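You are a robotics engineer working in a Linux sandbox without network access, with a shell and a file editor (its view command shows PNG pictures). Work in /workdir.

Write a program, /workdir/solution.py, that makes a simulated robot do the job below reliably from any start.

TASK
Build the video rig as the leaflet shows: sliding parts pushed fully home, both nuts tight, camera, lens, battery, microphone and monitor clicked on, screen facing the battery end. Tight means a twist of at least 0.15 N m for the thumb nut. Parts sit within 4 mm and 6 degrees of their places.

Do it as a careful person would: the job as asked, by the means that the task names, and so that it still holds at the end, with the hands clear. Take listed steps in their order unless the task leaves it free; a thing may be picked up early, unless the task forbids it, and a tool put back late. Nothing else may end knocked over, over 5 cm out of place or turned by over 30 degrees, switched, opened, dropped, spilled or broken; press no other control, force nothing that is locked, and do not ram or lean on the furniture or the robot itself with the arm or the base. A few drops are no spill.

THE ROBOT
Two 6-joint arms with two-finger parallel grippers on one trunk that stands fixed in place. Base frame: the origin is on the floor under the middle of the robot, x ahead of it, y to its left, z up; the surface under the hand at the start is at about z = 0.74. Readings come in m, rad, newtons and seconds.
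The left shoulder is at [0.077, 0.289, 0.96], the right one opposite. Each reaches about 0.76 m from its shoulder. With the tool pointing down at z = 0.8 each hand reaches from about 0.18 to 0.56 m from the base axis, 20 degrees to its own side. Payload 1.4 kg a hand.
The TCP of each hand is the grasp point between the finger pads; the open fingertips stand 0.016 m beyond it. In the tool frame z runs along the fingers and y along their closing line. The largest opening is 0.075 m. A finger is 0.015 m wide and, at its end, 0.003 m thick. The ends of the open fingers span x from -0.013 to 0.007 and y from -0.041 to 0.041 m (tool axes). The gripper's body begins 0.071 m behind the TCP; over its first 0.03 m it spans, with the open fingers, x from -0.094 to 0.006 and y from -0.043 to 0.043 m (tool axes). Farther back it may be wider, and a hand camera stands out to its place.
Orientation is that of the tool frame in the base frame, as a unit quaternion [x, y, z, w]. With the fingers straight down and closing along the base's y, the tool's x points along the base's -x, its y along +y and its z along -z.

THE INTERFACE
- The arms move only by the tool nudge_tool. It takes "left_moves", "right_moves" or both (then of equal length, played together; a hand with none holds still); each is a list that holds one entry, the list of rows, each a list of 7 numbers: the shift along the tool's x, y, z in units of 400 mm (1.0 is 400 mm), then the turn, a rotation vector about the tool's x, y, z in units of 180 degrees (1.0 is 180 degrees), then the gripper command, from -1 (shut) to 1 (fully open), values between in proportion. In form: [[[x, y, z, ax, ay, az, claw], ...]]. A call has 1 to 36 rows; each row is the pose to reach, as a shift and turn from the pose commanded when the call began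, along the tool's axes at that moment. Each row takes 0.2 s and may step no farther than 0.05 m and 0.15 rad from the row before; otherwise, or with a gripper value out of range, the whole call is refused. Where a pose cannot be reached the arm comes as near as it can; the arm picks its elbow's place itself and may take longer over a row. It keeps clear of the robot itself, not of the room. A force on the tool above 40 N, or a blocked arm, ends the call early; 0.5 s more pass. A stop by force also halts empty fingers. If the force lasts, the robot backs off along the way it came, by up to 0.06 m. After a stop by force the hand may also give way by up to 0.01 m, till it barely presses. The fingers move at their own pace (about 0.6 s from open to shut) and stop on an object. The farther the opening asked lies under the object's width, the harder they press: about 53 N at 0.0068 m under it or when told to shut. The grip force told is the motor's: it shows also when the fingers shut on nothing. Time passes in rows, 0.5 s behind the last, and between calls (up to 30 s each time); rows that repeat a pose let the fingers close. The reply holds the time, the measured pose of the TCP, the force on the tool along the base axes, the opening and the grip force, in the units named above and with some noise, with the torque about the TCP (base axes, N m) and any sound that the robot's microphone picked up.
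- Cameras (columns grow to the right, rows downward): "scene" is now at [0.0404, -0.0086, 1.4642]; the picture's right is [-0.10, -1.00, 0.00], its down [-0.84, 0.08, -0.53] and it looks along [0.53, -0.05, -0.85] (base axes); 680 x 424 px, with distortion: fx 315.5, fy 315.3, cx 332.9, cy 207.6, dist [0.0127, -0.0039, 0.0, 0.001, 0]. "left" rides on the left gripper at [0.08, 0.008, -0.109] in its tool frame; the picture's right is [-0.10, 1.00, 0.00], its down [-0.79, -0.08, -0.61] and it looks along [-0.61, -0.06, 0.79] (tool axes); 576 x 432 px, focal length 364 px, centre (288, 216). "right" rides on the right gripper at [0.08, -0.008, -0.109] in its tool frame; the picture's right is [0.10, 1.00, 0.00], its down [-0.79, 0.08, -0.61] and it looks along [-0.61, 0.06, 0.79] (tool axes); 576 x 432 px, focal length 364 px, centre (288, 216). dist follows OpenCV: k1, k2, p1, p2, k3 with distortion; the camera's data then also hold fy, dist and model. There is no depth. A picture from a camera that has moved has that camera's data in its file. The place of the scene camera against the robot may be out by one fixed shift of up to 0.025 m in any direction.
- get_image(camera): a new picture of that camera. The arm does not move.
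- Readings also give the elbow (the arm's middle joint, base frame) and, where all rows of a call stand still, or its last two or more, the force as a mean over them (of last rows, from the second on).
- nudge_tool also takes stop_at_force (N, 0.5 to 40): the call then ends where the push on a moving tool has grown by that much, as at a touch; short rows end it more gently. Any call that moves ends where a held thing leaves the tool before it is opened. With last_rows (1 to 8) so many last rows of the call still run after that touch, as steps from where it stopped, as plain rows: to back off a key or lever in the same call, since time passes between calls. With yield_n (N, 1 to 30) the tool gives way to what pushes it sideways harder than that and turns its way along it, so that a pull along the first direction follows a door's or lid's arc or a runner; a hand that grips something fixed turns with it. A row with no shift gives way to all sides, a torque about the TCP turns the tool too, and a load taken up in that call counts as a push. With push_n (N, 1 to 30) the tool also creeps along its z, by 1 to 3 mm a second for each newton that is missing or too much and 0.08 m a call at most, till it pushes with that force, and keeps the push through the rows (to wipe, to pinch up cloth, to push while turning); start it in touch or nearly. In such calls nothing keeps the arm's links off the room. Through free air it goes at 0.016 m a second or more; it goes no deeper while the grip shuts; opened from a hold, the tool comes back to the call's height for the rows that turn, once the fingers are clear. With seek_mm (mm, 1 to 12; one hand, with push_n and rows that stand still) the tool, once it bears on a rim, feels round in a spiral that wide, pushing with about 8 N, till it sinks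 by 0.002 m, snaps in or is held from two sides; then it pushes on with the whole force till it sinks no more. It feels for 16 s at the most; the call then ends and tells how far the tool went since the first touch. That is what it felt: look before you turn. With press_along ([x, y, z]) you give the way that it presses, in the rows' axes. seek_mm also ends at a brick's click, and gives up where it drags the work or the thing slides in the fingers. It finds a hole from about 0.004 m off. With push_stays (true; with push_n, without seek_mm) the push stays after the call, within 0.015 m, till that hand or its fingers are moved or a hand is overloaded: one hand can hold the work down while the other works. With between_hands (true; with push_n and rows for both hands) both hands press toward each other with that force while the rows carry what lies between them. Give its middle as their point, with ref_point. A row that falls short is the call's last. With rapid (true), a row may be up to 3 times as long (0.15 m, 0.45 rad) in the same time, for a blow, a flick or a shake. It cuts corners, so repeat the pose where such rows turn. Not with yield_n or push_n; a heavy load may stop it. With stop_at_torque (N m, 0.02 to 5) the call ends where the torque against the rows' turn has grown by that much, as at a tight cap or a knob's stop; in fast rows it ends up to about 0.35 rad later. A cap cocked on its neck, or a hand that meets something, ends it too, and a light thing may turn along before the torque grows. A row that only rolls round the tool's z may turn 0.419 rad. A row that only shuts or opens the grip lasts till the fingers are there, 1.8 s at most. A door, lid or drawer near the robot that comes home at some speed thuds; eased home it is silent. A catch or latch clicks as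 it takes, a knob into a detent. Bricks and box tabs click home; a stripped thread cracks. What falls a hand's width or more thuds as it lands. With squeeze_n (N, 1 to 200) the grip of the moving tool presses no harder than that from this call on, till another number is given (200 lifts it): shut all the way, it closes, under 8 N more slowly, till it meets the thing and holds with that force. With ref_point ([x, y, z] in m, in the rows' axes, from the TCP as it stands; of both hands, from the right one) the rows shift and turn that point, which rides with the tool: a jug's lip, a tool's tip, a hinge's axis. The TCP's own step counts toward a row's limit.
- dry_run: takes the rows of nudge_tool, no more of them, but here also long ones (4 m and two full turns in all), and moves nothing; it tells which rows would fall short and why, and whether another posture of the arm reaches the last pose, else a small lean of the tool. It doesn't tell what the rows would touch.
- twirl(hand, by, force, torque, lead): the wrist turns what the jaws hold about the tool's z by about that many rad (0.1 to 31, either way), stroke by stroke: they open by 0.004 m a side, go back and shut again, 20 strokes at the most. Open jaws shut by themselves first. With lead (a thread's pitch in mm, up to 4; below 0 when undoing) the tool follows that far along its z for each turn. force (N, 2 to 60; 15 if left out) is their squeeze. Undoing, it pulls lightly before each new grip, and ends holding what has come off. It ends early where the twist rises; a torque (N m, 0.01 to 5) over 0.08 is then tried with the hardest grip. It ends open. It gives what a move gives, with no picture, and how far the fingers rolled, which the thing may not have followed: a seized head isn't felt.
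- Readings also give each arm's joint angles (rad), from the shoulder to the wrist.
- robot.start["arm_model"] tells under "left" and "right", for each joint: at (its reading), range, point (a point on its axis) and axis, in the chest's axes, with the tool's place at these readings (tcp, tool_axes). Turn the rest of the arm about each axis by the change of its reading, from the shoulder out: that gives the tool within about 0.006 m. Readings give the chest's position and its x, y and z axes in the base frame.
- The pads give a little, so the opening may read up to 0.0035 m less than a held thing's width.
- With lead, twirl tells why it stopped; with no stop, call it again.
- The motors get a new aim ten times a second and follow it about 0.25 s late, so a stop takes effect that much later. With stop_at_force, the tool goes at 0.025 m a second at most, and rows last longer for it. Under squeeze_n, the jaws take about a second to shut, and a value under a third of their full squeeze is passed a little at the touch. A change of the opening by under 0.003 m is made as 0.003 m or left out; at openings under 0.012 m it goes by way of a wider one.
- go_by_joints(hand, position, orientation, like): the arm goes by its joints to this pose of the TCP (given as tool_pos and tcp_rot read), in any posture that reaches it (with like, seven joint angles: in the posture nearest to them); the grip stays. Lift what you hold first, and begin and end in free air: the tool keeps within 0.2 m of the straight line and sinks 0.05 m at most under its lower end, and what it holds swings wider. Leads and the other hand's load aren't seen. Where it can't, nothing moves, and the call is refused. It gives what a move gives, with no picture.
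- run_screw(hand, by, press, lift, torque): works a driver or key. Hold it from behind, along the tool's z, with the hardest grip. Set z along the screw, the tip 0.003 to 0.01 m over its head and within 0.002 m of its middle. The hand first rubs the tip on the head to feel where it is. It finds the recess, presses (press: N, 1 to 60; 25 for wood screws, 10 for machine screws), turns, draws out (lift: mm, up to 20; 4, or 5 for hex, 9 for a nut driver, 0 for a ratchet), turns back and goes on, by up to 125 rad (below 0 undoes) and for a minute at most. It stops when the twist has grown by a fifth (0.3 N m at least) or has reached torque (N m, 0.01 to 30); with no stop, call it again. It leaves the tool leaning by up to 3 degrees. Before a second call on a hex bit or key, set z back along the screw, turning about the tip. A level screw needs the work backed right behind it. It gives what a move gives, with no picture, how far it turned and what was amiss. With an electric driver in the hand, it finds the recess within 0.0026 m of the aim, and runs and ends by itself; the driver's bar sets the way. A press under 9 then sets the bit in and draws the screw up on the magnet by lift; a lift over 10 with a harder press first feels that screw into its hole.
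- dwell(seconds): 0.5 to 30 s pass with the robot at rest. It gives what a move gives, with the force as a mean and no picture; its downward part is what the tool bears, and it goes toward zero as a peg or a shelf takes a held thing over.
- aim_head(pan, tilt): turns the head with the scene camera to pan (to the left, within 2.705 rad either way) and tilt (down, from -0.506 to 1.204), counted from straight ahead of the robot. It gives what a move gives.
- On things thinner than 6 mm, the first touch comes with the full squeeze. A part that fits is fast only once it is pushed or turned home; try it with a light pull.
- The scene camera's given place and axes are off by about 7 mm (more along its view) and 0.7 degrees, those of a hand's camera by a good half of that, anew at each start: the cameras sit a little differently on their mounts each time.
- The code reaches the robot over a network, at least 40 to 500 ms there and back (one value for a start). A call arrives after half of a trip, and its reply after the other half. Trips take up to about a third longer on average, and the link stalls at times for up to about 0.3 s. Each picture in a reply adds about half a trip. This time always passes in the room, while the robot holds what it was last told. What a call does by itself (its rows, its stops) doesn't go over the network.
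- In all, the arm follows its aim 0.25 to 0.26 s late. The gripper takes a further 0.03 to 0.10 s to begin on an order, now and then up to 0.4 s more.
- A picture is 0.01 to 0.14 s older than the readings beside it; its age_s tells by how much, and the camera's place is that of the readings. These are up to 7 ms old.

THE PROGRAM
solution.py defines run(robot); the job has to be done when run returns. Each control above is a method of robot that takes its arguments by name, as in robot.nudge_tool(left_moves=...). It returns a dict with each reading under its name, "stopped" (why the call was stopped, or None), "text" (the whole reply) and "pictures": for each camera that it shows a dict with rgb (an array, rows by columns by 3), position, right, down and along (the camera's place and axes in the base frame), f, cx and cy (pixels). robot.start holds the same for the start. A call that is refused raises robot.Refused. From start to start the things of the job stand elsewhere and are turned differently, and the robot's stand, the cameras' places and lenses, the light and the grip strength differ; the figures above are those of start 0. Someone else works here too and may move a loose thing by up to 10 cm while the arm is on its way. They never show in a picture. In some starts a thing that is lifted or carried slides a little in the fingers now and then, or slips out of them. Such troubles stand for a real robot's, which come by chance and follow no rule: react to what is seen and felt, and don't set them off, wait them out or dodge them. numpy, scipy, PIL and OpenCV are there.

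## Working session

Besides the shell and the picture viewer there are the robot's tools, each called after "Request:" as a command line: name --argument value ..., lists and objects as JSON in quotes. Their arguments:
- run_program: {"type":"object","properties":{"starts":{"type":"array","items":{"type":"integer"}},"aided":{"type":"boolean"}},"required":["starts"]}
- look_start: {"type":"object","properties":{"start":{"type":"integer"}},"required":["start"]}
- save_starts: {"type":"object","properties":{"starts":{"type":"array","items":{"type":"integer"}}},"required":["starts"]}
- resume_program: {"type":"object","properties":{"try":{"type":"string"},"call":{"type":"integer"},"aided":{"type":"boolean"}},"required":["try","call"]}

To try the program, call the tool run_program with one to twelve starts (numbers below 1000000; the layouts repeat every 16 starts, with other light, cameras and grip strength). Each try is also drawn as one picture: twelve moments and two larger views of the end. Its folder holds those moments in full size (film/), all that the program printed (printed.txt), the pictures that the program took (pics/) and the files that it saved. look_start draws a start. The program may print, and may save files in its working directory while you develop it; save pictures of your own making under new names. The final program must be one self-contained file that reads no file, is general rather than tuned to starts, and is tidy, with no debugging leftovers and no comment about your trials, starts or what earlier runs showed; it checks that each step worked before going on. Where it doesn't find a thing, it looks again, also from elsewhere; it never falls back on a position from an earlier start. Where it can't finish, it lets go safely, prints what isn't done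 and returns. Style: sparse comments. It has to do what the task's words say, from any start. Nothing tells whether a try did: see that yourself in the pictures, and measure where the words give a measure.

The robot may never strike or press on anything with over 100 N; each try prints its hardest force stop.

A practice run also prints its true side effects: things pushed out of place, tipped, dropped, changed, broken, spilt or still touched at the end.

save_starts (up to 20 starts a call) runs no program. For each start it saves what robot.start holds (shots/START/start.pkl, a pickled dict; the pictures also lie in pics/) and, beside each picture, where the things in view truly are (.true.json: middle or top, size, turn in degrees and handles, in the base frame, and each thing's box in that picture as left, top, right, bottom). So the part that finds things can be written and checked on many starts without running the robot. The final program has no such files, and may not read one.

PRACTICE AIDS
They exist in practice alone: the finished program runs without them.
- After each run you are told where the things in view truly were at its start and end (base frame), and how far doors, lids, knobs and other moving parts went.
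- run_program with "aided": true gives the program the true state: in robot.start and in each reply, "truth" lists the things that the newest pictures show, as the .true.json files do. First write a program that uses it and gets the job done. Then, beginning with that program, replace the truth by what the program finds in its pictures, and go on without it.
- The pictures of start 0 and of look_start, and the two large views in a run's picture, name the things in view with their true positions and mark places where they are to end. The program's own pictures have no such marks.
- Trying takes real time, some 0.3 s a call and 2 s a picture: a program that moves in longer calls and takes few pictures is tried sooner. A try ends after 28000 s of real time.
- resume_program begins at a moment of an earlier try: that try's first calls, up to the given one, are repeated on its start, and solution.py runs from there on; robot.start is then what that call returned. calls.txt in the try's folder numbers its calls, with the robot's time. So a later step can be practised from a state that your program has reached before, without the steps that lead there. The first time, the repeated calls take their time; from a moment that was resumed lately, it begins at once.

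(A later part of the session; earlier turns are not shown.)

```bash
cd /workdir/dev; cat skills.py ground.py
```

```text
from plan import *

WEIGHT = dict(rod=1.7, focus=1.7, camera=5.7, lens=2.3, matte=2.2, battery=2.0, filter=0.7, plate=2.5, nut=0.3, mic=1.6,
              monitor=2.0)


def spiral(width):
    r = width * np.sqrt(np.linspace(0, 1, int(width / 0.0003)))
    return np.column_stack([r * np.cos(2400 * r), r * np.sin(2400 * r), 0 * r])


class Handler(Planner):
    """Picks things up and puts them down."""

    def away(self, arm, T, way, load=None):
        """A tool pose moved along the way until the hand and its load are clear of everything."""
        bodies, best, most = self.bodies(arm.held), shift(*0.03 * way) @ T, -np.inf
        for distance in (0.035, 0.045, 0.06, 0.075, 0.09, 0.11):
            M = shift(*distance * way) @ T
            M = arm.eased(M) if load is None else M
            q, room = arm.solve(M)
            if room < 0:
                break
            free = min(self.clearance(arm, q, bodies, opening, load) for opening in (None, 0.004))
            if free > 0.011:
                return M
            if free + 0.03 * distance > most:
                best, most = M, free + 0.03 * distance
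        return best

    def inspect(self, arm, thing):
        """Where a lying thing is as this hand sees it."""
        match = self.match(arm.view(), thing, 0.005, 0.08)
        if match.quality < 0.45:
            match = max(match, self.match(match.view, thing, 0.012, 0.2), key=lambda m: m.quality)
        dbg('  see', thing.name, f'{match.quality:.2f} {match.shown:.2f}', twist_between(thing.M, match.place) * 1000, [round(float(preference(match.view, thing.model, match.M, turned(thing.model, match.M, R), self.bodies(thing, view=match.view))), 3) for R in TWINS.get(thing.name, [])]); match.quality < 0.5 and shot(match.view, [(thing.model, match.M)] + self.bodies(thing, view=match.view))
        if match.score * match.colours < 0.32 or match.quality < 0.24 or match.shown < 0.2:
            raise Missing(thing)
        R = self.best_twin(thing, [match], 0.048 if thing.name == 'battery' else 0.02)
        if R is not None:
            self.lay(thing, turned(thing.model, match.place, R))
            raise Trouble(f'the {thing.name} lies the other way round')
        if gap(match.place, thing.M)[0] > 0.008:
            self.lay(thing, match.place)
        thing.carrier.add(match)
        adjust(self.arms, self.spots)
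        for other in self.things:
            if other.loose and other is not thing and not other.trusted and self.gone(other, [match.view]):
                raise Missing(other)
        return match.place

    def check_hold(self, arm, view):
        """Measures how the held thing sits in the fingers. Only a clearly different and better fit counts as a slip."""
        thing, A, others = arm.held, adjoint(inv(arm.seat)), self.bodies(arm.held, view=view)
        leeways = ((1, 12), (3, 30), (7, 30)) if thing.name == 'nut' else ((1, 12), (3, 70), (7, 250))
        tight, *loose = (Match(view, thing.model, inv(arm.mount) @ arm.seat,
                               A @ np.diag(np.array([slide, 0.6, slide, 8, turn, 8]) / 1000) ** 2 @ A.T, others)
                         for slide, turn in leeways)
        best = max(loose, key=lambda m: m.score * m.colours)
        dbg('  hold', thing.name, *(f'{m.score:.2f}/{m.colours:.2f}' for m in (tight, *loose)), tight.n, twist_between(inv(arm.seat), inv(arm.mount @ tight.M)) * 1000); tight.score < 0.5 and shot(view, [(thing.model, tight.M)])
        thing.offset = arm.mount @ tight.M
        if best.score * best.colours > tight.score * tight.colours + 0.05:
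            if np.percentile(np.abs(best.edges.offsets(tight.M)[0] - best.edges.offsets(best.M)[0]), 95) > 2.5:
                dbg('  SLIP', twist_between(inv(arm.seat), inv(arm.mount @ best.M)) * 1000); shot(view, [(thing.model, best.M)])
                print(f'The {thing.name} has slid in the fingers.')
                thing.offset = arm.seat = arm.mount @ best.M

    def take_hold(self, arm, thing, grasp):
        """Shuts the fingers on a thing that lies, and returns its pose as this hand saw it."""
        arm.opening, arm.grasp, arm.in_step, T = grasp.opening, grasp, False, thing.M @ grasp.entry
        back = inv(T) @ self.away(arm, T, -T[:3, 2])
        self.travel(arm, T @ back, True)
        for _ in range(3):
            T = self.inspect(arm, thing) @ grasp.entry
            distance, angle = gap(arm.tool, arm.eased(T @ back))
            arm.slide(arm.eased(T @ back), shake=distance > 0.006 or angle > 0.06)
            if distance < 0.006 and angle < 0.06:
                break
        if grasp.opening - grasp.width < 0.008:
            # With so little room, the fingertips are lined up right before the thing.
            points = apply(inv(grasp.entry), thing.model.skin)
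            before = shift(z=points[np.abs(points[:, 0]) < 0.012, 2].min() - 0.021)
            arm.settle(T @ before)
            T = self.inspect(arm, thing) @ grasp.entry
            arm.settle(T @ before, 0.0006, 0.016 * Z)
            arm.slide(T @ before @ shift(z=0.014), 0.003, True)
        arm.settle(T)
        if gap(arm.tool, T)[0] > 0.008:
            raise Trouble(f'the hand does not get to the {thing.name}')
        off = (inv(T) @ arm.tool)[:3, 3]
        arm.grip(0)
        dbg('  grip', thing.name, round(arm.width * 1000, 1), grasp.width * 1000, off * 1000)
        if not -0.005 < arm.width - grasp.width < 0.003:
            if grasp.skewed and arm.width > grasp.width:
                T = self.draw_nearer(arm, thing, T)
            self.let_go(arm, grasp.opening)
            arm.slide(arm.eased(T @ back))
            raise Trouble(f'the grip on the {thing.name} failed')
        arm.seat = inv(grasp.G @ shift(off[0], 0, off[2]))
        return T @ inv(grasp.entry)

    def draw_nearer(self, arm, thing, T):
        """Draws a thing that is wedged askew in the fingers toward the arm, and returns the new tool pose."""
        toward = root(arm.side) - thing.centre
        for way in sorted(((M - thing.M)[:3, 3] for M, _ in self.towings(thing)), key=lambda way: -way @ toward):
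            if way @ toward > 0 and self.in_the_way(arm, thing, shift(*way) @ T, arm.grasp) == []:
                self.lay(thing, shift(*way) @ thing.M)
                arm.slide(shift(*way) @ T, 0.005, True)
                dbg('  drawn', way * 1000, arm.width * 1000, twist_between(arm.goal, arm.tool) * 1000)
                break
        return arm.goal

    def pick(self, arm, thing, grasp):
        T, swivels = self.take_hold(arm, thing, grasp) @ grasp.entry, grasp.skewed and thing.name == 'filter'
        if swivels:
            arm.seat = arm.seat @ grasp.G @ inv(grasp.entry)
        arm.held, arm.origins = thing, [thing.M] * isinstance(thing.carrier, Spot)
        self.lift(arm, T)
        if swivels:
            self.swivel(arm)

    def lift(self, arm, T):
        thing = arm.held
        thing.ride(arm, arm.seat)
        arm.load = WEIGHT[thing.name], apply(thing.offset, thing.model.centre)
        arm.slide(self.away(arm, T, Z, skin_balls(thing.model, thing.offset)), 0.01, True)
        arm.glance = arm.view()
        self.check_hold(arm, arm.glance)

    def swivel(self, arm):
        """Stands the filter on the table between the loosened fingers, and tilts the hand around it."""
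        thing, G = arm.held, arm.grasp.G
        self.set_on(arm, self.best_place(arm, self.placements(thing, outline([]), [np.eye(4)]), G))
        T = thing.M @ G
        try:
            arm.lean(arm.tool, 0 * Z, 0 * Z, 3)
            arm.grip(0.013)
            arm.slide(T, 0.004, True)
            arm.correct(0.0015)
        finally:
            x, _, z, _, tilt, _ = twist_between(T, arm.tool)
            dbg('  swivel', twist_between(T, arm.tool) * 1000)
            arm.seat = thing.offset = inv(G @ pose(ry(tilt), (x, 0, z)))
            arm.grip(0)
        if abs(arm.width - arm.grasp.width) > 0.003:
            raise Trouble('the grip on the filter failed')
        self.lift(arm, T)

    def let_go(self, arm, opening):
        arm.held = arm.load = None
        with contextlib.suppress(Trouble):
            arm.lean(arm.tool, 0 * Z, 0 * Z, 3)
        arm.grip(opening, squeeze_n=200)

    def best_place(self, arm, places, *grips):
        """The cheapest of these places for the held thing that leaves the hand room, also in other grips."""
        T = np.array([[M @ G for G in (inv(arm.held.offset), *grips)] for M, _ in places])
        hand = hand_shape(arm.side, round(1000 * arm.grasp.opening))
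        costs = np.array([cost + strain(arm, P).max() + 300 * max(-table_distance(placed(P[0], hand)), 0)
                          for P, (_, cost) in zip(T, places)])
        for k in np.argsort(costs + 0.3 * RNG.random(len(costs)))[:np.isfinite(costs).sum()]:
            if all(self.in_the_way(arm, arm.held, P, arm.grasp) == [] for P in T[k]):
                return places[k][0]
        raise Trouble(f'there is no place for the {arm.held.name}')

    def set_on(self, arm, M):
        """Lowers the held thing into this pose until it bears there."""
        thing = arm.held
        thing.visited.append(M)
        self.travel(arm, self.away(arm, M @ inv(thing.offset), Z, skin_balls(thing.model, thing.offset)), True)
        self.check_hold(arm, arm.view())
        T = M @ inv(thing.offset)
        arm.slide(shift(z=(arm.goal - T)[2, 3]) @ T)
        arm.slide(shift(z=0.003) @ T, 0.01, True)
        centre = apply(thing.offset, thing.model.centre)
        arm.lean(T, -(3 + WEIGHT[thing.name]) * Z, centre, 4, 0.5)
        if (thing.M - M)[2, 3] > 0.012 and thing.name == 'filter':
            arm.lean(arm.tool, -3 * Z, centre, 3, 0.5, [shift(*p) @ arm.tool for p in spiral(0.008)])
            arm.lean(T, -4 * Z, centre, 8, 0.5)
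        dbg('  down', twist_between(M, thing.M) * 1000)
        if (thing.M - M)[2, 3] > 0.012:
            arm.origins = []
            raise Trouble(f'the {thing.name} does not get down')

    def put_down(self, arm, M):
        thing = arm.held
        self.set_on(arm, M)
        self.lay(thing, shift(z=(M - thing.M)[2, 3]) @ thing.M)
        self.let_go(arm, arm.grasp.opening)
        arm.slide(self.away(arm, arm.tool, -arm.tool[:3, 2]), 0.01)
        self.inspect(arm, thing)

    def tow(self, arm, thing, grasp, M):
        way = (M - thing.M)[:3, 3]
        self.take_hold(arm, thing, grasp)
        try:
            arm.slide(shift(*way) @ arm.goal, 0.005, True)
        finally:
            self.lay(thing, arm.tool @ arm.seat)
            self.let_go(arm, grasp.opening)
        arm.slide(self.away(arm, arm.tool, -arm.tool[:3, 2]), 0.01)
        self.inspect(arm, thing)

    def carry_out(self, leg, finish=None):
        """Picks the leg's thing up, and puts it down or hands it to finish."""
        dbg(leg.thing.name, leg.arm.side, round(leg.cost, 1), leg.place is not None and leg.place[:3, 3] * 1000, round(np.degrees(np.arccos(-(leg.thing.M @ leg.grasp.G)[2, 2].round(6)))))
        leg.thing.failed.append((leg.arm.side, leg.grasp.G.tobytes()))
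        if leg.grasp.tows:
            self.tow(leg.arm, leg.thing, leg.grasp, leg.place)
        else:
            self.pick(leg.arm, leg.thing, leg.grasp)
            finish(leg.arm) if leg.place is None else self.put_down(leg.arm, leg.place)
        leg.thing.failed.pop()

    def set_free(self, arm):
        """After a trouble: gets the hand into free air, and puts down what it still holds."""
        thing = arm.held
        if thing:
            with contextlib.suppress(Trouble):
                arm.send([arm.aim] * 3)
            if arm.width < max(arm.grasp.width - 0.008, 0.003):
                dbg('  LOST', thing.name, thing.centre * 1000, arm.width)
                print(f'The {thing.name} has fallen.')
                self.lay(thing, thing.M)
                arm.held, arm.load, thing.astray = None, None, True
        load = skin_balls(thing.model, thing.offset) if arm.held else None
        arm.goal = arm.tool
        with contextlib.suppress(Trouble):
            arm.slide(self.away(arm, arm.tool, Z if arm.held else unit(Z - arm.tool[:3, 2]), load), 0.01)
        if arm.held:
            self.check_hold(arm, arm.view())
            places = [(M, 0) for M in arm.origins] + self.placements(thing, outline(lanes(self.site)))
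            self.put_down(arm, self.best_place(arm, places))
from skills import *

SITES = np.array([[[on_table(x, y, yaw) for yaw in np.arange(36) * PI / 18] for y in np.arange(-0.24, 0.25, 0.02)]
                  for x in np.arange(0.24, 0.53, 0.02)])
LANE, FOOT = (cKDTree(outline(bodies)[:-1]) for bodies in (lanes(np.eye(4)), built(np.eye(4), [])))


def strokes(A, B):
    turn = np.arccos(np.clip(np.sum(A[..., :2, 0] * B[..., :2, 0], -1), -1, 1))
    return np.hypot(np.linalg.norm((A - B)[..., :2, 3], axis=-1) / 0.055, turn / 0.55)


def nearness(shape, sites, thing):
    """How near a thing comes to a shape of the rig at each of these sites, as seen from above."""
    points = thin(outline([(thing.model, thing.M)])[:-1], 70)
    return shape.query((points - sites[:, None, :2, 3]) @ sites[:, :2, :2], distance_upper_bound=0.1)[0].min(1)


class Preparer(Handler):
    """Gets the base to where the arms can build on it, with room around it."""

    def passing_cost(self, sites):
        """What it costs to pass a part from hand to hand by way of the table, with the rig at each of these sites."""
        shared = (REMOTE.max(0) < 0.12) & (np.round(100 * GRID) % 2 == 0).all(1)
        rests = cKDTree(outline([(t.model, t.M) for t in self.things if t.name in CRADLED]))
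        free = LANE.query((GRID[shared] - sites[:, None, :2, 3]) @ sites[:, :2, :2], distance_upper_bound=0.15)[0]
        free = np.minimum(free, np.minimum(rests.query(GRID[shared])[0] + 0.01, self.margin(GRID[shared])))
        return 2.5 + 150 * np.maximum(0.08 - (free - 0.5 * REMOTE.max(0)[shared]).max(1), 0)

    def fetching_cost(self, arm, name, grasps, passing):
        """What it roughly costs to get a part into these grasps. The filter can't go from hand to hand."""
        things = self.all(name)
        if name == 'filter' and things:
            T = np.array([[things[0].M @ pose(R) @ g.G for g in grasps + tab(range(-60, 61, 6))] for R in BOTH])
            costs = np.maximum(strain(arm, T), strain(arm, shift(z=LIFT) @ T)).min(0, initial=30)
            return np.minimum(costs[:len(grasps)], costs.min() + 3)
        above = [pose(R @ DOWN, t.centre + 0.02 * Z) for R in TWELVE for t in things]
        own = all(t.centre[1] * SIDE[arm.side] > 0.05 for t in things) or np.isfinite(strain(arm, above)).any()
        return 0 if own else passing[:, None] + 10 * (name == 'rod')

    def reach_cost(self, sites):
        """What the room on the table and the arms' reach make the steps cost at each of these sites."""
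        points = thin(LANE.data, 150) @ sites[:, :2, :2].transpose(0, 2, 1) + sites[:, None, :2, 3]
        foot = thin(FOOT.data, 60) @ sites[:, :2, :2].transpose(0, 2, 1) + sites[:, None, :2, 3]
        room = np.minimum(self.margin(foot).min(1), self.margin(points, False).min(1))
        room = np.minimum(room, points[..., 0].min(1) - 0.15)
        total, passing = np.where(room > 0.02, 30 * np.maximum(0.07 - room, 0), np.inf), self.passing_cost(sites)
        for step in STEPS:
            i, costs = np.flatnonzero(np.isfinite(total)), []
            grasps = [g for g in GRASPS[step.name] if g.turn is not None and g.turn[0, 0] > 0.99 and not g.skewed]
            for arm in self.arms:
                cost = fitting_cost(arm, sites[i], step, grasps, 0.04) + [g.cost for g in grasps]
                cost = (cost + self.fetching_cost(arm, step.name, grasps, passing[i])).min(1)
                if step.name == 'lens':
                    cost += strain(self.other(arm), sites[i, None] @ np.array([g.G for g in BRACES[:24]])).min(1)
                    outward = sites[i, :2, 3] - 0.12 * sites[i, :2, 0] - (0.06, 0.3 * SIDE[arm.side])
                    cost += np.where(np.sum(outward * sites[i, :2, 0], 1) < -0.08, np.inf, 0)
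                costs.append(cost)
            total[i] += np.min(costs, 0)
            if step.name == 'nut':
                poses = sites[i, None] @ np.array([step.at(-0.01) @ g.turn @ g.G for g in grasps])
                rolls = np.max([np.sum(arm.solve(poses)[1] > 0.14, 1) for arm in self.arms], 0)
                total[i] += np.where(rolls > 2, 0.4 * np.maximum(6 - rolls, 0), np.inf)
        return total

    def choose_site(self):
        """The best site, the base's way there, and the things that are in the way."""
        here, things = self.base.M, [t for t in self.things if t.loose]
        sites, costs = np.vstack([[here], self.sites]), np.r_[self.reach_cost(here[None]), self.site_costs]
        costs[1:] += 0.8 + 0.6 * strokes(here, self.sites)
        spare, blocks = np.r_[0, np.full(len(self.sites), 0.01)], {}
        for thing in things:
            towers = thing.centre[2] > TABLE + 0.04 and not thing.portable
            room = nearness(LANE, sites, thing) - spare - 0.045 * towers
            blocks[thing] = (room < 0.02) & thing.portable
            if thing.portable:
                costs += 1.2 * blocks[thing]
            elif thing.name == 'lens rest':
                costs += 1.5 * (room < 0.005) + 20 * (nearness(FOOT, sites, thing) < spare)
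            else:
                costs += 20 * (room < 0.008) + 40 * np.maximum(0.03 - room, 0)
        best = np.inf, None
        for k in np.argsort(costs):
            if costs[k] >= best[0]:
                break
            way = np.array(line(here, sites[k], 0.015, 0.12))
            met = [t for t in things if k and nearness(FOOT, way, t).min() < (0.016 if t.portable else 0.007)]
            cost = costs[k] + sum(1.2 if t.portable else 20 for t in met if not blocks[t][k])
            if cost < best[0]:
                hindering = [t for t in things if t.portable and (blocks[t][k] or t in met)]
                best = cost, sites[k], way[:len(way) * bool(k)], hindering
        if best[1] is None:
            raise Trouble('there is no place to build the rig')
        dbg('site', round(best[0], 1), round(costs[0], 1), *(np.r_[M[:2, 3] * 1000, np.degrees(yaw_of(M))].round() for M in (here, best[1])), [t.name for t in best[3]])
        return best[1:]

    def drag(self, goal):
        """Grips the base by its tongue, takes some of its weight and draws it to the goal."""
        base = self.base

        def cost(arm, g):
            poses = np.array([shift(z=LIFT) @ base.M, base.M, goal, shift(z=LIFT) @ goal]) @ g.G
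            blocked = any(self.in_the_way(arm, base, T, g) != [] for T in poses[1:3])
            return g.cost + 2 * strain(arm, poses).max() + 9 * blocked + base.failed.count((arm, g))

        arm, grasp = min(itertools.product(self.arms, TONGUE), key=lambda option: cost(*option))
        base.failed.append((arm, grasp))
        B, tips = self.take_hold(arm, base, grasp), 0.01 * Z
        motion = unit(np.r_[(goal - B)[:2, 3], 0, 0, 0, 0.1 * yaw_of(goal @ inv(B))])
        wrench, limits = motion * [11, 11, 0, 0, 0, 0.8] + [0, 0, 15, 0, 0, 0], np.array([24, 24, 15, 0, 0, 1.4])
        try:
            arm.lean(B @ inv(arm.seat), 15 * Z, tips)
            for M in line(B, goal, 0.007, 0.08) + [goal] * 8:
                T = M @ inv(arm.seat)
                arm.lean(T, wrench, tips)
                lag = np.r_[apply(T, tips) - apply(arm.tool, tips), rlog(T[:3, :3] @ arm.tool[:3, :3].T)]
                lag[:2] += FLEX * wrench[:2]
                dbg('  drag', wrench[[0, 1, 5]], lag * 1000, round(arm.width * 1000, 1))
                wrench = np.clip(wrench + lag * [150, 150, 0, 0, 0, 3], -limits, limits)
                there = M is goal and np.hypot(*lag[:2]) < 0.004 and abs(lag[5]) < 0.03
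                if there or lag[2] < -0.009 or abs(arm.width - grasp.width) > 0.004:
                    break
        finally:
            self.let_go(arm, grasp.opening)
            self.lay(base, arm.tool @ arm.seat)
        arm.slide(self.away(arm, arm.tool, Z), 0.01)
        base.failed.pop()
        self.inspect(arm, base)

    def make_room(self):
        """Does what comes next, and tells whether the building can begin."""
        self.site, way, things = self.choose_site()
        if len(way) and self.reach_cost(way[-1:])[0] > self.site_costs[strokes(self.sites, self.site).argmin()] + 1.5:
            return self.rate_sites()
        keep_out = outline(lanes(self.site) + [(self.base.model, M) for M in way])
        keep_out = np.vstack([keep_out + 0.015 * R[0, :2] for R in TWELVE[::2]])
        for thing in sorted(things or self.cut_off(), key=lambda t: -WEIGHT[t.name]):
            leg = self.put_aside(thing, keep_out, [self.base])
            if leg.arm:
                return self.carry_out(leg)
        if things:
            for thing in things:
                thing.stuck = True
        elif len(way):
            count = int(strokes(self.base.M, self.site)) + 1
            self.drag(between(self.base.M, self.site, 1 / count))
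            self.site_costs += (count == 1) * np.maximum(1.5 - strokes(self.sites, self.site), 0.3)
        else:
            return True

    def cut_off(self):
        """The parts that the hands could hardly fetch once the rig stands."""
        keep_out = outline(lanes(self.site))
        legs = [self.plan(t, self.step_for(t), keep_out) for t in self.things if t.portable and not t.visited]
        return [leg.thing for leg in legs if leg.cost > 9 or 3 <= leg.grasp.cost < 5 and not leg.grasp.skewed]

    def rate_sites(self):
        """Rates all sites, and counts it against one if those next to it are worse."""
        costs = self.reach_cost(SITES.reshape(-1, 4, 4)).reshape(SITES.shape[:3])
        possible = np.isfinite(costs)
        around = np.array([np.roll(costs, way, axis)[possible] for way in (1, -1) for axis in range(3)])
        self.site, self.step, self.sites = self.base.M, None, SITES[possible]
        self.site_costs = costs[possible] + 0.4 * np.clip(around - costs[possible], 0, 4).mean(0)
```

```bash
cd /workdir/dev; cat arm.py motion.py
```

```text
import contextlib
import re
from space import *

STIFFNESS = np.array([80., 80, 80, 12, 10, 10])
FRICTION = np.array([4, 12, 8, 8, 7, 7]) / 1000
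SHAKE = np.array([12, 22, -20, 20, 18, 18]) / 1000
FULL, FLEX = 0.075, 0.0003
Q_LOW = np.maximum(Q_MIN, [-9, -9, FORE_BEND + 0.08, -9, -9, -9])
# An arm differs from its readings by six joint offsets, three shares of the droop and a shift as a whole.
USUAL_ERRORS = np.array([0, -8, 0, 0, 0, 0, 1, 0, 0, 0, 0, 0]) / 1000
ERROR_SPREAD = np.array([6, 9, 7, 50, 35, 40, 0.6, 0.8, 1, 15, 10, 8]) / 1000


class Trouble(Exception):
    pass


class Hopeless(Trouble):
    """A trouble that another try would not mend."""


class Missing(Trouble):
    """A thing is not where it was thought to be, and has to be looked for."""

    def __init__(self, thing):
        super().__init__(f'the {thing.name} is not where it was')
        thing.astray = True


def picture_pose(picture):
    axes = np.array([picture[k] for k in ('right', 'down', 'along')]).T
    return pose(Rot.from_matrix(axes).as_matrix(), picture['position'])


def droop(q):
    """Rough gravity moments at the shoulder, elbow and wrist."""
    wrist = 1.6 * np.sin(q[..., 1] + q[..., 2] + q[..., 3])
    elbow = wrist + 4.8 * np.sin(q[..., 1] + q[..., 2] - FORE_BEND)
    return np.stack([elbow + 7.6 * np.sin(q[..., 1]), elbow, wrist], -1)


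class Arm:
    """One arm. Poses and joint angles are the true ones, as far as the calibration knows them."""

    def __init__(self, robot, side):
        self.robot, self.side = robot, side
        self.errors = USUAL_ERRORS
        self.bias, self.opening, self.load, self.held, self.blocks = np.zeros(6), FULL, None, None, {}
        self.parked, self.busy, self.popped, self.sound = False, False, False, None
        self.note(robot.start)
        self.lose_step()
        picture = robot.start['pictures'][side]
        self.mount = inv(self.aim) @ picture_pose(picture)
        J = self.sensitivity(self.read, self.aim[:3, 3])[:3] / [[0.002], [0.005], [0.002]]
        # Whatever the joints' errors, the fingertips read within some millimetres of their true place.
        self.tip_firmness = J.T @ J

    def note(self, reply):
        s, self.reply = self.side, reply
        q = np.delete(reply[s + '_joint angles'], 2)
        J = jacobian(s, q)[:3]
        self.read = q + J.T @ np.linalg.solve(J @ J.T + 0.02 * np.eye(3), reply[s + '_tool_pos'] - fk(s, q)[:3, 3])
        self.width, self.force = reply[s + '_gripper_width'], np.array(reply[s + '_wrist_force'])
        for sound in re.findall('snap|pop', ' '.join(re.findall('heard.*', reply['text']))):
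            self.popped |= sound == 'pop' and not self.clicked
            self.sound = sound

    @property
    def clicked(self):
        return self.sound == 'snap'

    def error_at(self, q):
        e = np.broadcast_to(self.errors[:6], q.shape).copy()
        e[..., 1:4] += self.errors[6:9] * droop(q)
        return e

    def sensitivity(self, read, point):
        """How a point of the tool shifts and turns with the errors."""
        J = jacobian(self.side, read + self.error_at(read), point - self.errors[9:])
        return np.hstack([J, J[:, 1:4] * droop(read), np.eye(6)[:, :3]])

    def at(self, q):
        return shift(*self.errors[9:]) @ fk(self.side, q)

    @property
    def q(self):
        return self.read + self.error_at(self.read)

    @property
    def tool(self):
        return self.at(self.q)

    M = tool

    @property
    def twist(self):
        """The torque about the tool's z, by how far the last joint lags."""
        return -SIDE[self.side] * STIFFNESS[5] * (ik_all(self.side, self.aim) - self.read)[5]

    def balls(self, q, opening=None):
        opening = opening or (self.width if self.held else max(self.width, self.opening))
        return np.vstack([placed(self.at(q), hand_shape(self.side, round(1000 * opening))),
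                          placed(shift(*self.errors[9:]), link_balls(self.side, q))])

    def solve(self, M):
        """True joint angles for tool poses, and how much slack they leave."""
        q = ik_all(self.side, shift(*-self.errors[9:]) @ np.asarray(M))
        return q, np.minimum(slack(q - self.error_at(q)), slack(q) + 0.05)

    def eased(self, M):
        """The tool pose, tilted outward as far as it takes to reach it."""
        across = unit(np.cross(M[:3, 3] - root(self.side), Z))
        poses = [pose(rexp(across * tilt) @ M[:3, :3], M[:3, 3]) for tilt in np.arange(0, 0.45, 0.04)]
        return poses[np.argmax(np.minimum(self.solve(poses)[1], 0.02))]

    def send(self, poses, **options):
        rows = []
        for M in poses:
            twist = twist_between(self.aim, M)
            rows.append([*(twist[:3] / 0.4).tolist(), *(twist[3:] / PI).tolist(), float(2 * self.opening / FULL - 1)])
        self.note(self.robot.nudge_tool(**{self.side + '_moves': [rows]}, **options))
        start, self.aim, text = self.aim, poses[-1], self.reply['text']
        [dbg('TEXT', l.split('arm can:')[-1].replace('(1 is at the shoulder)', '')[:110], len(rows)) for l in self.reply['text'].split('\n') if l and not l.startswith(('left_', 'right_', 'chest', 'head', 'clock', 'stop', 'hardest')) and 'joints allow' not in l]
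        if self.reply['stopped']:
            self.lose_step()
            raise Trouble(f'the {self.side} arm {self.reply["stopped"]}')
        met = re.search(r'row (\d+): the arm would meet ([^;]*); short by ([\d.]+) m', text)
        short = re.search(r'as far as the arm can:([^(]*)', text)
        if met:
            # The call has ended within that row.
            before, M = [start, *poses][int(met[1]) - 1:][:2]
            self.aim = between(M, before, min(float(met[3]) / (gap(before, M)[0] + 1e-9), 1))
            self.last = ik_all(self.side, self.aim)
            self.last, self.in_step = self.last + self.error_at(self.last) - self.bias, False
            if gap(self.aim, poses[-1])[0] > 0.015:
                raise Trouble(f'the {self.side} arm would meet {met[2]}')
        elif short and str(len(rows)) in re.findall(r'\d+', short[1]):
            self.lose_step()
            if gap(self.aim, poses[-1])[0] > 0.015:
                raise Trouble(f'the {self.side} arm fell short')
        elif short:
            self.in_step = False

    def lose_step(self):
        self.aim, self.goal, self.last, self.in_step = fk(self.side, self.read), self.tool, self.q, False

    def get_in_step(self):
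        """Makes the robot's commanded pose known again. Needs free air."""
        if not self.in_step:
            aim = self.command(self.q)
            with contextlib.suppress(self.robot.Refused):
                self.note(self.robot.go_by_joints(hand=self.side, position=aim[:3, 3].tolist(),
                                                  orientation=Rot.from_matrix(aim[:3, :3]).as_quat().tolist()))
                self.aim, self.in_step = aim, True
                if self.reply['stopped']:
                    self.lose_step()

    def yield_to(self, q, force, point):
        """Joint offsets with which the soft arm exerts this force, and maybe torque, at this point of the tool."""
        return jacobian(self.side, q, apply(fk(self.side, q), point))[:len(force)].T @ force / STIFFNESS

    def command(self, q):
        """The pose to ask of the robot for these joint angles, with the load's weight made up for."""
        aim = q - self.error_at(q) + self.bias
        if self.load:
            weight, centre = self.load
            aim = aim + self.yield_to(q, weight * Z, centre)
        return fk(self.side, np.clip(aim, Q_LOW + 0.004, Q_MAX - 0.004))

    def play(self, qs, **options):
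        """Commands these joint angles, a row each."""
        poses, self.last = [self.aim], qs[-1]
        for q in qs:
            poses += line(poses[-1], self.command(q), 0.048, 0.145)
        poses = poses[1:]
        while poses:
            n = next((i for i, M in enumerate(poses) if i == 36 or gap(self.aim, M)[1] > 2.7), len(poses))
            self.send(poses[:n], **options)
            poses = poses[n:] and line(self.aim, poses[n], 0.049, 0.148) + poses[n + 1:]

    def shaken(self, q):
        """Rows that shake the joints' friction out around q."""
        return [q + SHAKE * (-0.72) ** i for i in range(7)] + [q]

    def follow(self, poses, shake=False, **options):
        q, room = self.solve([self.goal, *poses])
        if room[1:].min() < -0.02:
            raise Trouble(f'the {self.side} arm cannot reach')
        q[0] = np.where(np.isnan(q[0]), q[1], q[0])
        self.goal = poses[-1]
        ahead = q[1:] + FRICTION * np.tanh(np.diff(q, axis=0) / 0.002)
        self.play([*ahead, *(self.shaken(q[-1]) if shake else [])], **options)

    def slide(self, M, step=0.015, shake=False):
        self.follow(line(self.goal, M, step, 4 * step + 0.02), shake)

    def correct(self, within, point=np.zeros(3), tries=3):
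        """Corrects the aim until the point of the tool reads within so much of its goal."""
        q = self.solve(self.goal)[0]
        for _ in range(tries):
            if np.linalg.norm(apply(self.tool, point) - apply(self.goal, point)) < within:
                break
            self.bias = np.clip(self.bias + 0.6 * (q - self.q), -0.04, 0.04)
            self.play(self.shaken(q))

    def settle(self, M, within=0.0015, point=np.zeros(3)):
        poses = [self.goal, *line(self.goal, M, 0.015, 0.08)]
        self.follow(poses[1:-1] + line(poses[-2], M, 0.005), True)
        self.correct(within, point)

    def lean(self, M, force, point, rows=4, wiggle=0.0, stir=()):
        """Aims at M and adds a force at a point of the tool. It may shake the joints, and stir through other poses."""
        q, room = self.solve(M)
        if room < -0.05:
            raise Trouble(f'the {self.side} arm cannot reach')
        end = q + self.yield_to(q, force, point)
        qs = [*np.linspace(self.last, end, rows + 1)[1:], *(end + np.nan_to_num(self.solve(S)[0] - q) for S in stir)]
        self.goal = M
        self.play([p + wiggle * SHAKE * (-1) ** i for i, p in enumerate(qs + [end])] + [end] if wiggle else qs)

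    def grip(self, opening, **options):
        self.opening = float(np.clip(opening, 0, FULL))
        self.send([self.aim], **options)

    def picture(self):
        return self.robot.get_image(camera=self.side)['pictures'][self.side]

    def view(self):
        return HandView(self, self.picture(), self.read, self.width)


class HandView(View):
    """A view whose pose follows the arm's calibration."""

    def __init__(self, arm, picture, read, width):
        key = round(width / 0.002)
        if key not in arm.blocks:
            arm.blocks[key] = hand_depth(picture, arm.side, key * 0.002, arm.mount)
        super().__init__(picture, arm.blocks[key])
        self.arm, self.read, self.errors = arm, read, None
        self.up = self.pose[2, :3]

    @property
    def pose(self):
        if self.errors is not self.arm.errors:
            self.errors = self.arm.errors
            self.known = self.arm.at(self.read + self.arm.error_at(self.read)) @ self.arm.mount
            self.up = self.known[2, :3]
        return self.known
import itertools
from world import *

SURVEY = np.array([(0.35, -0.14, 2.03, 1.3, 1.21, 0.48), (0.72, 0.67, 0.83, 1.43, 1.98, -1.57),
                   (0.12, -0.06, 1.78, 1.27, 2.0, -1.41), (0.1, 0.58, 0.89, 1.38, 1.6, -1.7),
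                   (-0.64, 0.37, 1.39, 1.28, 1.58, -1.69), (-0.89, 0.37, 1.39, 1.28, 1.58, -1.69),
                   (-0.35, 0.58, 0.89, 1.38, 1.54, 1.7), (-0.11, 0.37, 1.39, 1.28, 1.56, 1.69)])
PARK = np.array([-0.9, -0.1, 1.7, 1.4, PI / 2, 0])
RAISE = np.array([0, -1, 0.2, 0.3, 0, 0])


def bezier(points, t):
    points = np.repeat(np.array(points)[:, None], len(t), 1)
    while len(points) > 1:
        points = points[:-1] + t[:, None] * np.diff(points, axis=0)
    return points[0]


def paced(arm, points):
    """Joint angles along a curve, a row apart, easing in and out."""
    qs = bezier(points, np.linspace(0, 1, 25))
    tips = np.array([arm.at(q)[:3, 3] for q in qs])
    rows = np.maximum(np.linalg.norm(np.diff(tips, axis=0), axis=1) / 0.03, np.abs(np.diff(qs, axis=0)).max(1) / 0.1)
    rows = np.r_[0, np.cumsum(rows + 1e-9)]
    t = np.linspace(0, 1, int(rows[-1]) + 3)[1:]
    t -= 0.6 * np.sin(2 * PI * t) / (2 * PI)
    return bezier(points, np.interp(t * rows[-1], rows, np.linspace(0, 1, 25)))


class Mover(World):
    """Moves the arms through free air, and looks around."""

    def other(self, arm):
        return self.arms[1 - self.arms.index(arm)]

    def clearance(self, arm, q, bodies, opening=None, load=None, table=True):
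        """How far the arm and its load, given as balls in the tool frame, stay from everything."""
        M, balls, other = arm.at(q), arm.balls(q, opening), self.other(arm)
        rooms = [stand_distance(placed(fk(arm.side, q - arm.error_at(q)) @ inv(M), balls))]
        if load is not None:
            balls = np.vstack([balls, placed(M, load)])
            rooms.append(stand_distance(balls) + 0.012)
        if other.busy:
            rooms.append(arm_distance(balls, other.balls(other.q)))
        return min(*rooms, table_distance(balls) if table else 1, leaflet_distance(balls, self.leaflet),
                   body_distance(balls, bodies))

    def route(self, arm, start, end):
        bodies = self.bodies(arm.held)
        load = skin_balls(arm.held.model, arm.held.offset)[::2] if arm.held else None
        ends = [(arm.at(q)[:3, 3], self.clearance(arm, q, bodies, load=load)) for q in (start, end)]
        lifts = sorted(itertools.product((0, 0.12, 0.25, 0.45, 0.7), repeat=2), key=lambda h: sum(h) + max(h))
        best, most = None, -0.012
        for k in range(150):
            vias = np.array([start, end]) + np.outer(lifts[k % 25], RAISE)
            vias += RNG.normal(size=(2, 6)) * 0.06 * (k // 25)
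            vias = np.clip(vias, Q_MIN + 0.1, np.maximum(Q_MAX - 0.1, [start, end]))
            qs, worst = paced(arm, [start, vias[0], vias[0], vias[1], vias[1], end]), 0
            for q in RNG.permutation(qs):
                tip = arm.at(q)[:3, 3]
                wanted = min(0.025, *(room - 0.003 + 0.15 * np.linalg.norm(tip - p) for p, room in ends))
                worst = min(worst, self.clearance(arm, q, bodies, load=load) - wanted)
                if worst <= most:
                    break
            if worst == 0:
                return qs
            if worst > most:
                best, most = qs, worst
        if best is None:
            raise Trouble(f'no free way for the {arm.side} arm')
        return best

    def move(self, arm, q, shake=False):
        arm.get_in_step()
        arm.bias = np.zeros(6)
        arm.play([*self.route(arm, arm.q, q), *(arm.shaken(q) if shake else [])])
        arm.goal, arm.parked = arm.at(q), False

    def park(self, arm):
        if not arm.parked and not arm.busy:
            self.move(arm, PARK + arm.error_at(PARK))
            arm.parked = True

    def travel(self, arm, M, shake=False):
        q, room = arm.solve(M)
        if room < -0.02:
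            raise Trouble(f'the {arm.side} arm cannot reach')
        self.park(self.other(arm))
        self.move(arm, q, shake)

    def sweep(self, arm, poses):
        """Pictures from high above the table, with the readings that belong to them."""
        self.park(self.other(arm))
        shots = []
        for q in poses:
            self.move(arm, q + arm.error_at(q))
            shots.append((arm.picture(), arm.read, arm.width))
            arm.opening = 0
        return shots

    def look_from(self, arm, poses):
        arm.opening = 0
        return [HandView(arm, *shot) for shot in self.sweep(arm, poses)]

    def look_everywhere(self):
        poses = SURVEY + RNG.uniform(-1, 1, SURVEY.shape) * [0.2, 0.05, 0.05, 0.1, 0.2, 0.25]
        return [view for arm in self.arms for view in self.look_from(arm, poses)]

    def look_around(self, centre, count=3):
        """Views that between them show the table around a point more than once."""
        points = np.r_[centre[:2], TABLE + 0.02] + RNG.normal(size=(150, 3)) * [0.08, 0.08, 0]
        options, seen, chosen = [], np.zeros(len(points)), []
        for arm in self.arms:
            for q in RNG.uniform((-1, -0.3, 0.8, 1.1, 1.2, -1.8), (1.1, 0.8, 2.2, 1.43, 1.95, 1.8), (500, 6)):
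                T = arm.at(q + arm.error_at(q))
                P = apply(inv(T @ arm.mount), points)
                if T[2, 3] > TABLE + 0.15 and P[:, 2].min() > 0.05:
                    uv = arm.bare.project(P)
                    shown = arm.bare.inside(uv, 25) & (arm.bare.block_depth(uv) > 1)
                    options.append((arm, q, shown / np.maximum(np.linalg.norm(P, axis=1), 0.33)))
        while options and len(chosen) < count:
            arm, q, shown = options.pop(np.argmax([o[2] @ 0.7 ** seen - 40 * sum(
                np.abs(o[1] - q).max() < 0.6 or o[0] is not arm for arm, q in chosen) for o in options]))
            if self.clearance(arm, q + arm.error_at(q), self.bodies()) > 0.028:
                chosen.append((arm, q))
                seen += shown
        return [view for arm, q in chosen for view in self.look_from(arm, [q])]

    def search(self, thing):
        """Finds a thing that has left its place, and whatever else has moved around there."""
        views, centre, thing.astray = [], thing.centre, False
        for attempt in range(4):
            views += self.look_everywhere() if attempt % 2 else self.look_around(centre)
            lost = {t: t.carrier for t in self.things if t.loose and t is not thing and self.gone(t, views)}
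            lost[thing] = thing.carrier
            for t in lost:
                t.carrier = None
            for t, spot in lost.items():
                found = self.find(t, views, spot)
                t.carrier = t.carrier or spot
                t.trusted = gap(t.M, spot.M)[0] < 0.008
                dbg('  found' if found else '  not found', t.name, t.centre * 1000, 'was', apply(spot.M, t.model.centre) * 1000, t.M[2, :3])
            if (found or attempt) and thing.loose and thing.name not in CRADLED:
                found = self.find_perch(thing, views, spot) or found
            if found:
                break
        candidates.cache_clear()
        if thing.elusive and not found:
            raise Hopeless(f'the {thing.name} is nowhere to be seen')
        thing.elusive = not found

    def survey(self):
        views = []
        for arm in self.arms:
            shots = self.sweep(arm, SURVEY)
            first = [(self.robot.start['pictures'][arm.side], None, self.robot.start[arm.side + '_gripper_width'])]
            arm.mount = find_mount(arm.side, [(View(p), width) for p, _, width in first + shots[:2]], arm.mount)
            views += [HandView(arm, *shot) for shot in shots]
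            arm.bare = views[-1]
        rough = self.calibrate(views)
        self.things = [Thing(name) for name in KINDS]
        found = self.take_stock(views)
        self.spots = [spot for spot in self.spots if spot not in rough]
        adjust(self.arms, self.spots)
        for _ in range(3):
            if not found:
                views += self.look_everywhere()
                found = self.take_stock(views)
        self.map_table(views)
        candidates.cache_clear()
        if not found:
            raise Trouble('not found: ' + ', '.join(t.name for t in self.things if not t.carrier))
```

```bash
cd /workdir/runs; for s in 122 123 126 129; do echo "== $s"; cat 055_start$s/printed.txt | cut -c1-300; done
```

```text
== 122
The focus has slid in the fingers.
Trying again: the right arm stopped in row 7 (right hand): the held thing left the tool; the commanded pose is now the measured one.
The camera has fallen.
Trying again: the battery is not where it was.
Trying again: the right arm stopped in row 6 (right hand): the held thing left the tool; the commanded pose is now the measured one.
The plate has fallen.
Trying again: the right arm stopped in row 22 (right hand): the held thing left the tool; the commanded pose is now the measured one.
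The monitor has fallen.
Trying again: there is no way to take the monitor.
Trying again: there is no way to take the monitor.
Trying again: there is no way to take the monitor.
Trying again: there is no way to take the monitor.
Trying again: there is no way to take the monitor.
Trying again: there is no way to take the monitor.
Trying again: there is no way to take the monitor.
Trying again: there is no way to take the monitor.
Trying again: there is no way to take the monitor.
Trying again: there is no way to take the monitor.
Trying again: there is no way to take the monitor.
Stopped: there is no way to take the monitor.
Not done: monitor
== 123
Trying again: the left arm stopped in row 25 (left hand): the held thing left the tool; the commanded pose is now the measured one.
The focus has fallen.
Trying again: there is no way to take the focus.
Trying again: there is no way to take the focus.
Trying again: there is no way to take the focus.
Trying again: there is no way to take the focus.
Trying again: there is no way to take the focus.
Trying again: there is no way to take the focus.
Trying again: there is no way to take the focus.
Trying again: there is no way to take the focus.
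Trying again: there is no way to take the focus.
Trying again: there is no way to take the focus.
Trying again: there is no way to take the focus.
Stopped: there is no way to take the focus.
Not done: focus, camera, lens, matte, battery, filter, plate, nut, nut, mic, monitor
== 126
Trying again: the battery is not where it was.
Trying again: there is no way to take the lens.
Trying again: there is no way to take the lens.
Trying again: the left arm would meet the robot's body.
Trying again: the right arm would meet the robot's body.
Trying again: the right arm would meet the robot's body.
Trying again: the right arm would meet the robot's body.
Trying again: the right arm would meet the robot's body.
Trying again: the right arm would meet the robot's body.
Trying again: the right arm would meet the robot's body.
Trying again: the right arm would meet the robot's body.
Trying again: the right arm would meet the robot's body.
Trying again: the right arm would meet the robot's body.
Stopped: the right arm would meet the robot's body.
Not done: lens, matte, battery, filter, plate, nut, nut, mic, monitor
== 129
The rod has slid in the fingers.
Trying again: the left arm cannot reach.
Trying again: the left arm stopped in row 5 (left hand): the force on the tool passed its limit at 40 N (the readings are from after the stop); the commanded pose is now the measured one.
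Trying again: the left arm stopped in row 6 (left hand): the arm was blocked (hand on something outside); the commanded pose is now the measured one.
Trying again: the nut does not get down.
Trying again: the left arm stopped in row 12 (left hand): the arm was blocked (hand on something outside); the commanded pose is now the measured one.
The nut has slid in the fingers.
The nut has slid in the fingers.
Trying again: the left arm stopped in row 3 (left hand): the force on the tool passed its limit at 43 N (the readings are from after the stop); the commanded pose is now the measured one.
Trying again: the left arm stopped in row 25 (left hand): the held thing left the tool; the commanded pose is now the measured one.
The nut has fallen.
Trying again: the nut is not where it was.
Stopped: the nut is nowhere to be seen.
Not done: nut, nut, mic, monitor
```

Request:
save_starts --starts '[122,123,126,129,130,120]'

```text
shots/122: start.pkl, pics/000_scene.true.json, pics/000_right.true.json, pics/000_left.true.json
shots/123: start.pkl, pics/000_scene.true.json, pics/000_right.true.json, pics/000_left.true.json
shots/126: start.pkl, pics/000_scene.true.json, pics/000_right.true.json, pics/000_left.true.json
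shots/129: start.pkl, pics/000_scene.true.json, pics/000_right.true.json, pics/000_left.true.json
shots/130: start.pkl, pics/000_scene.true.json, pics/000_right.true.json, pics/000_left.true.json
shots/120: start.pkl, pics/000_scene.true.json, pics/000_right.true.json, pics/000_left.true.json
```

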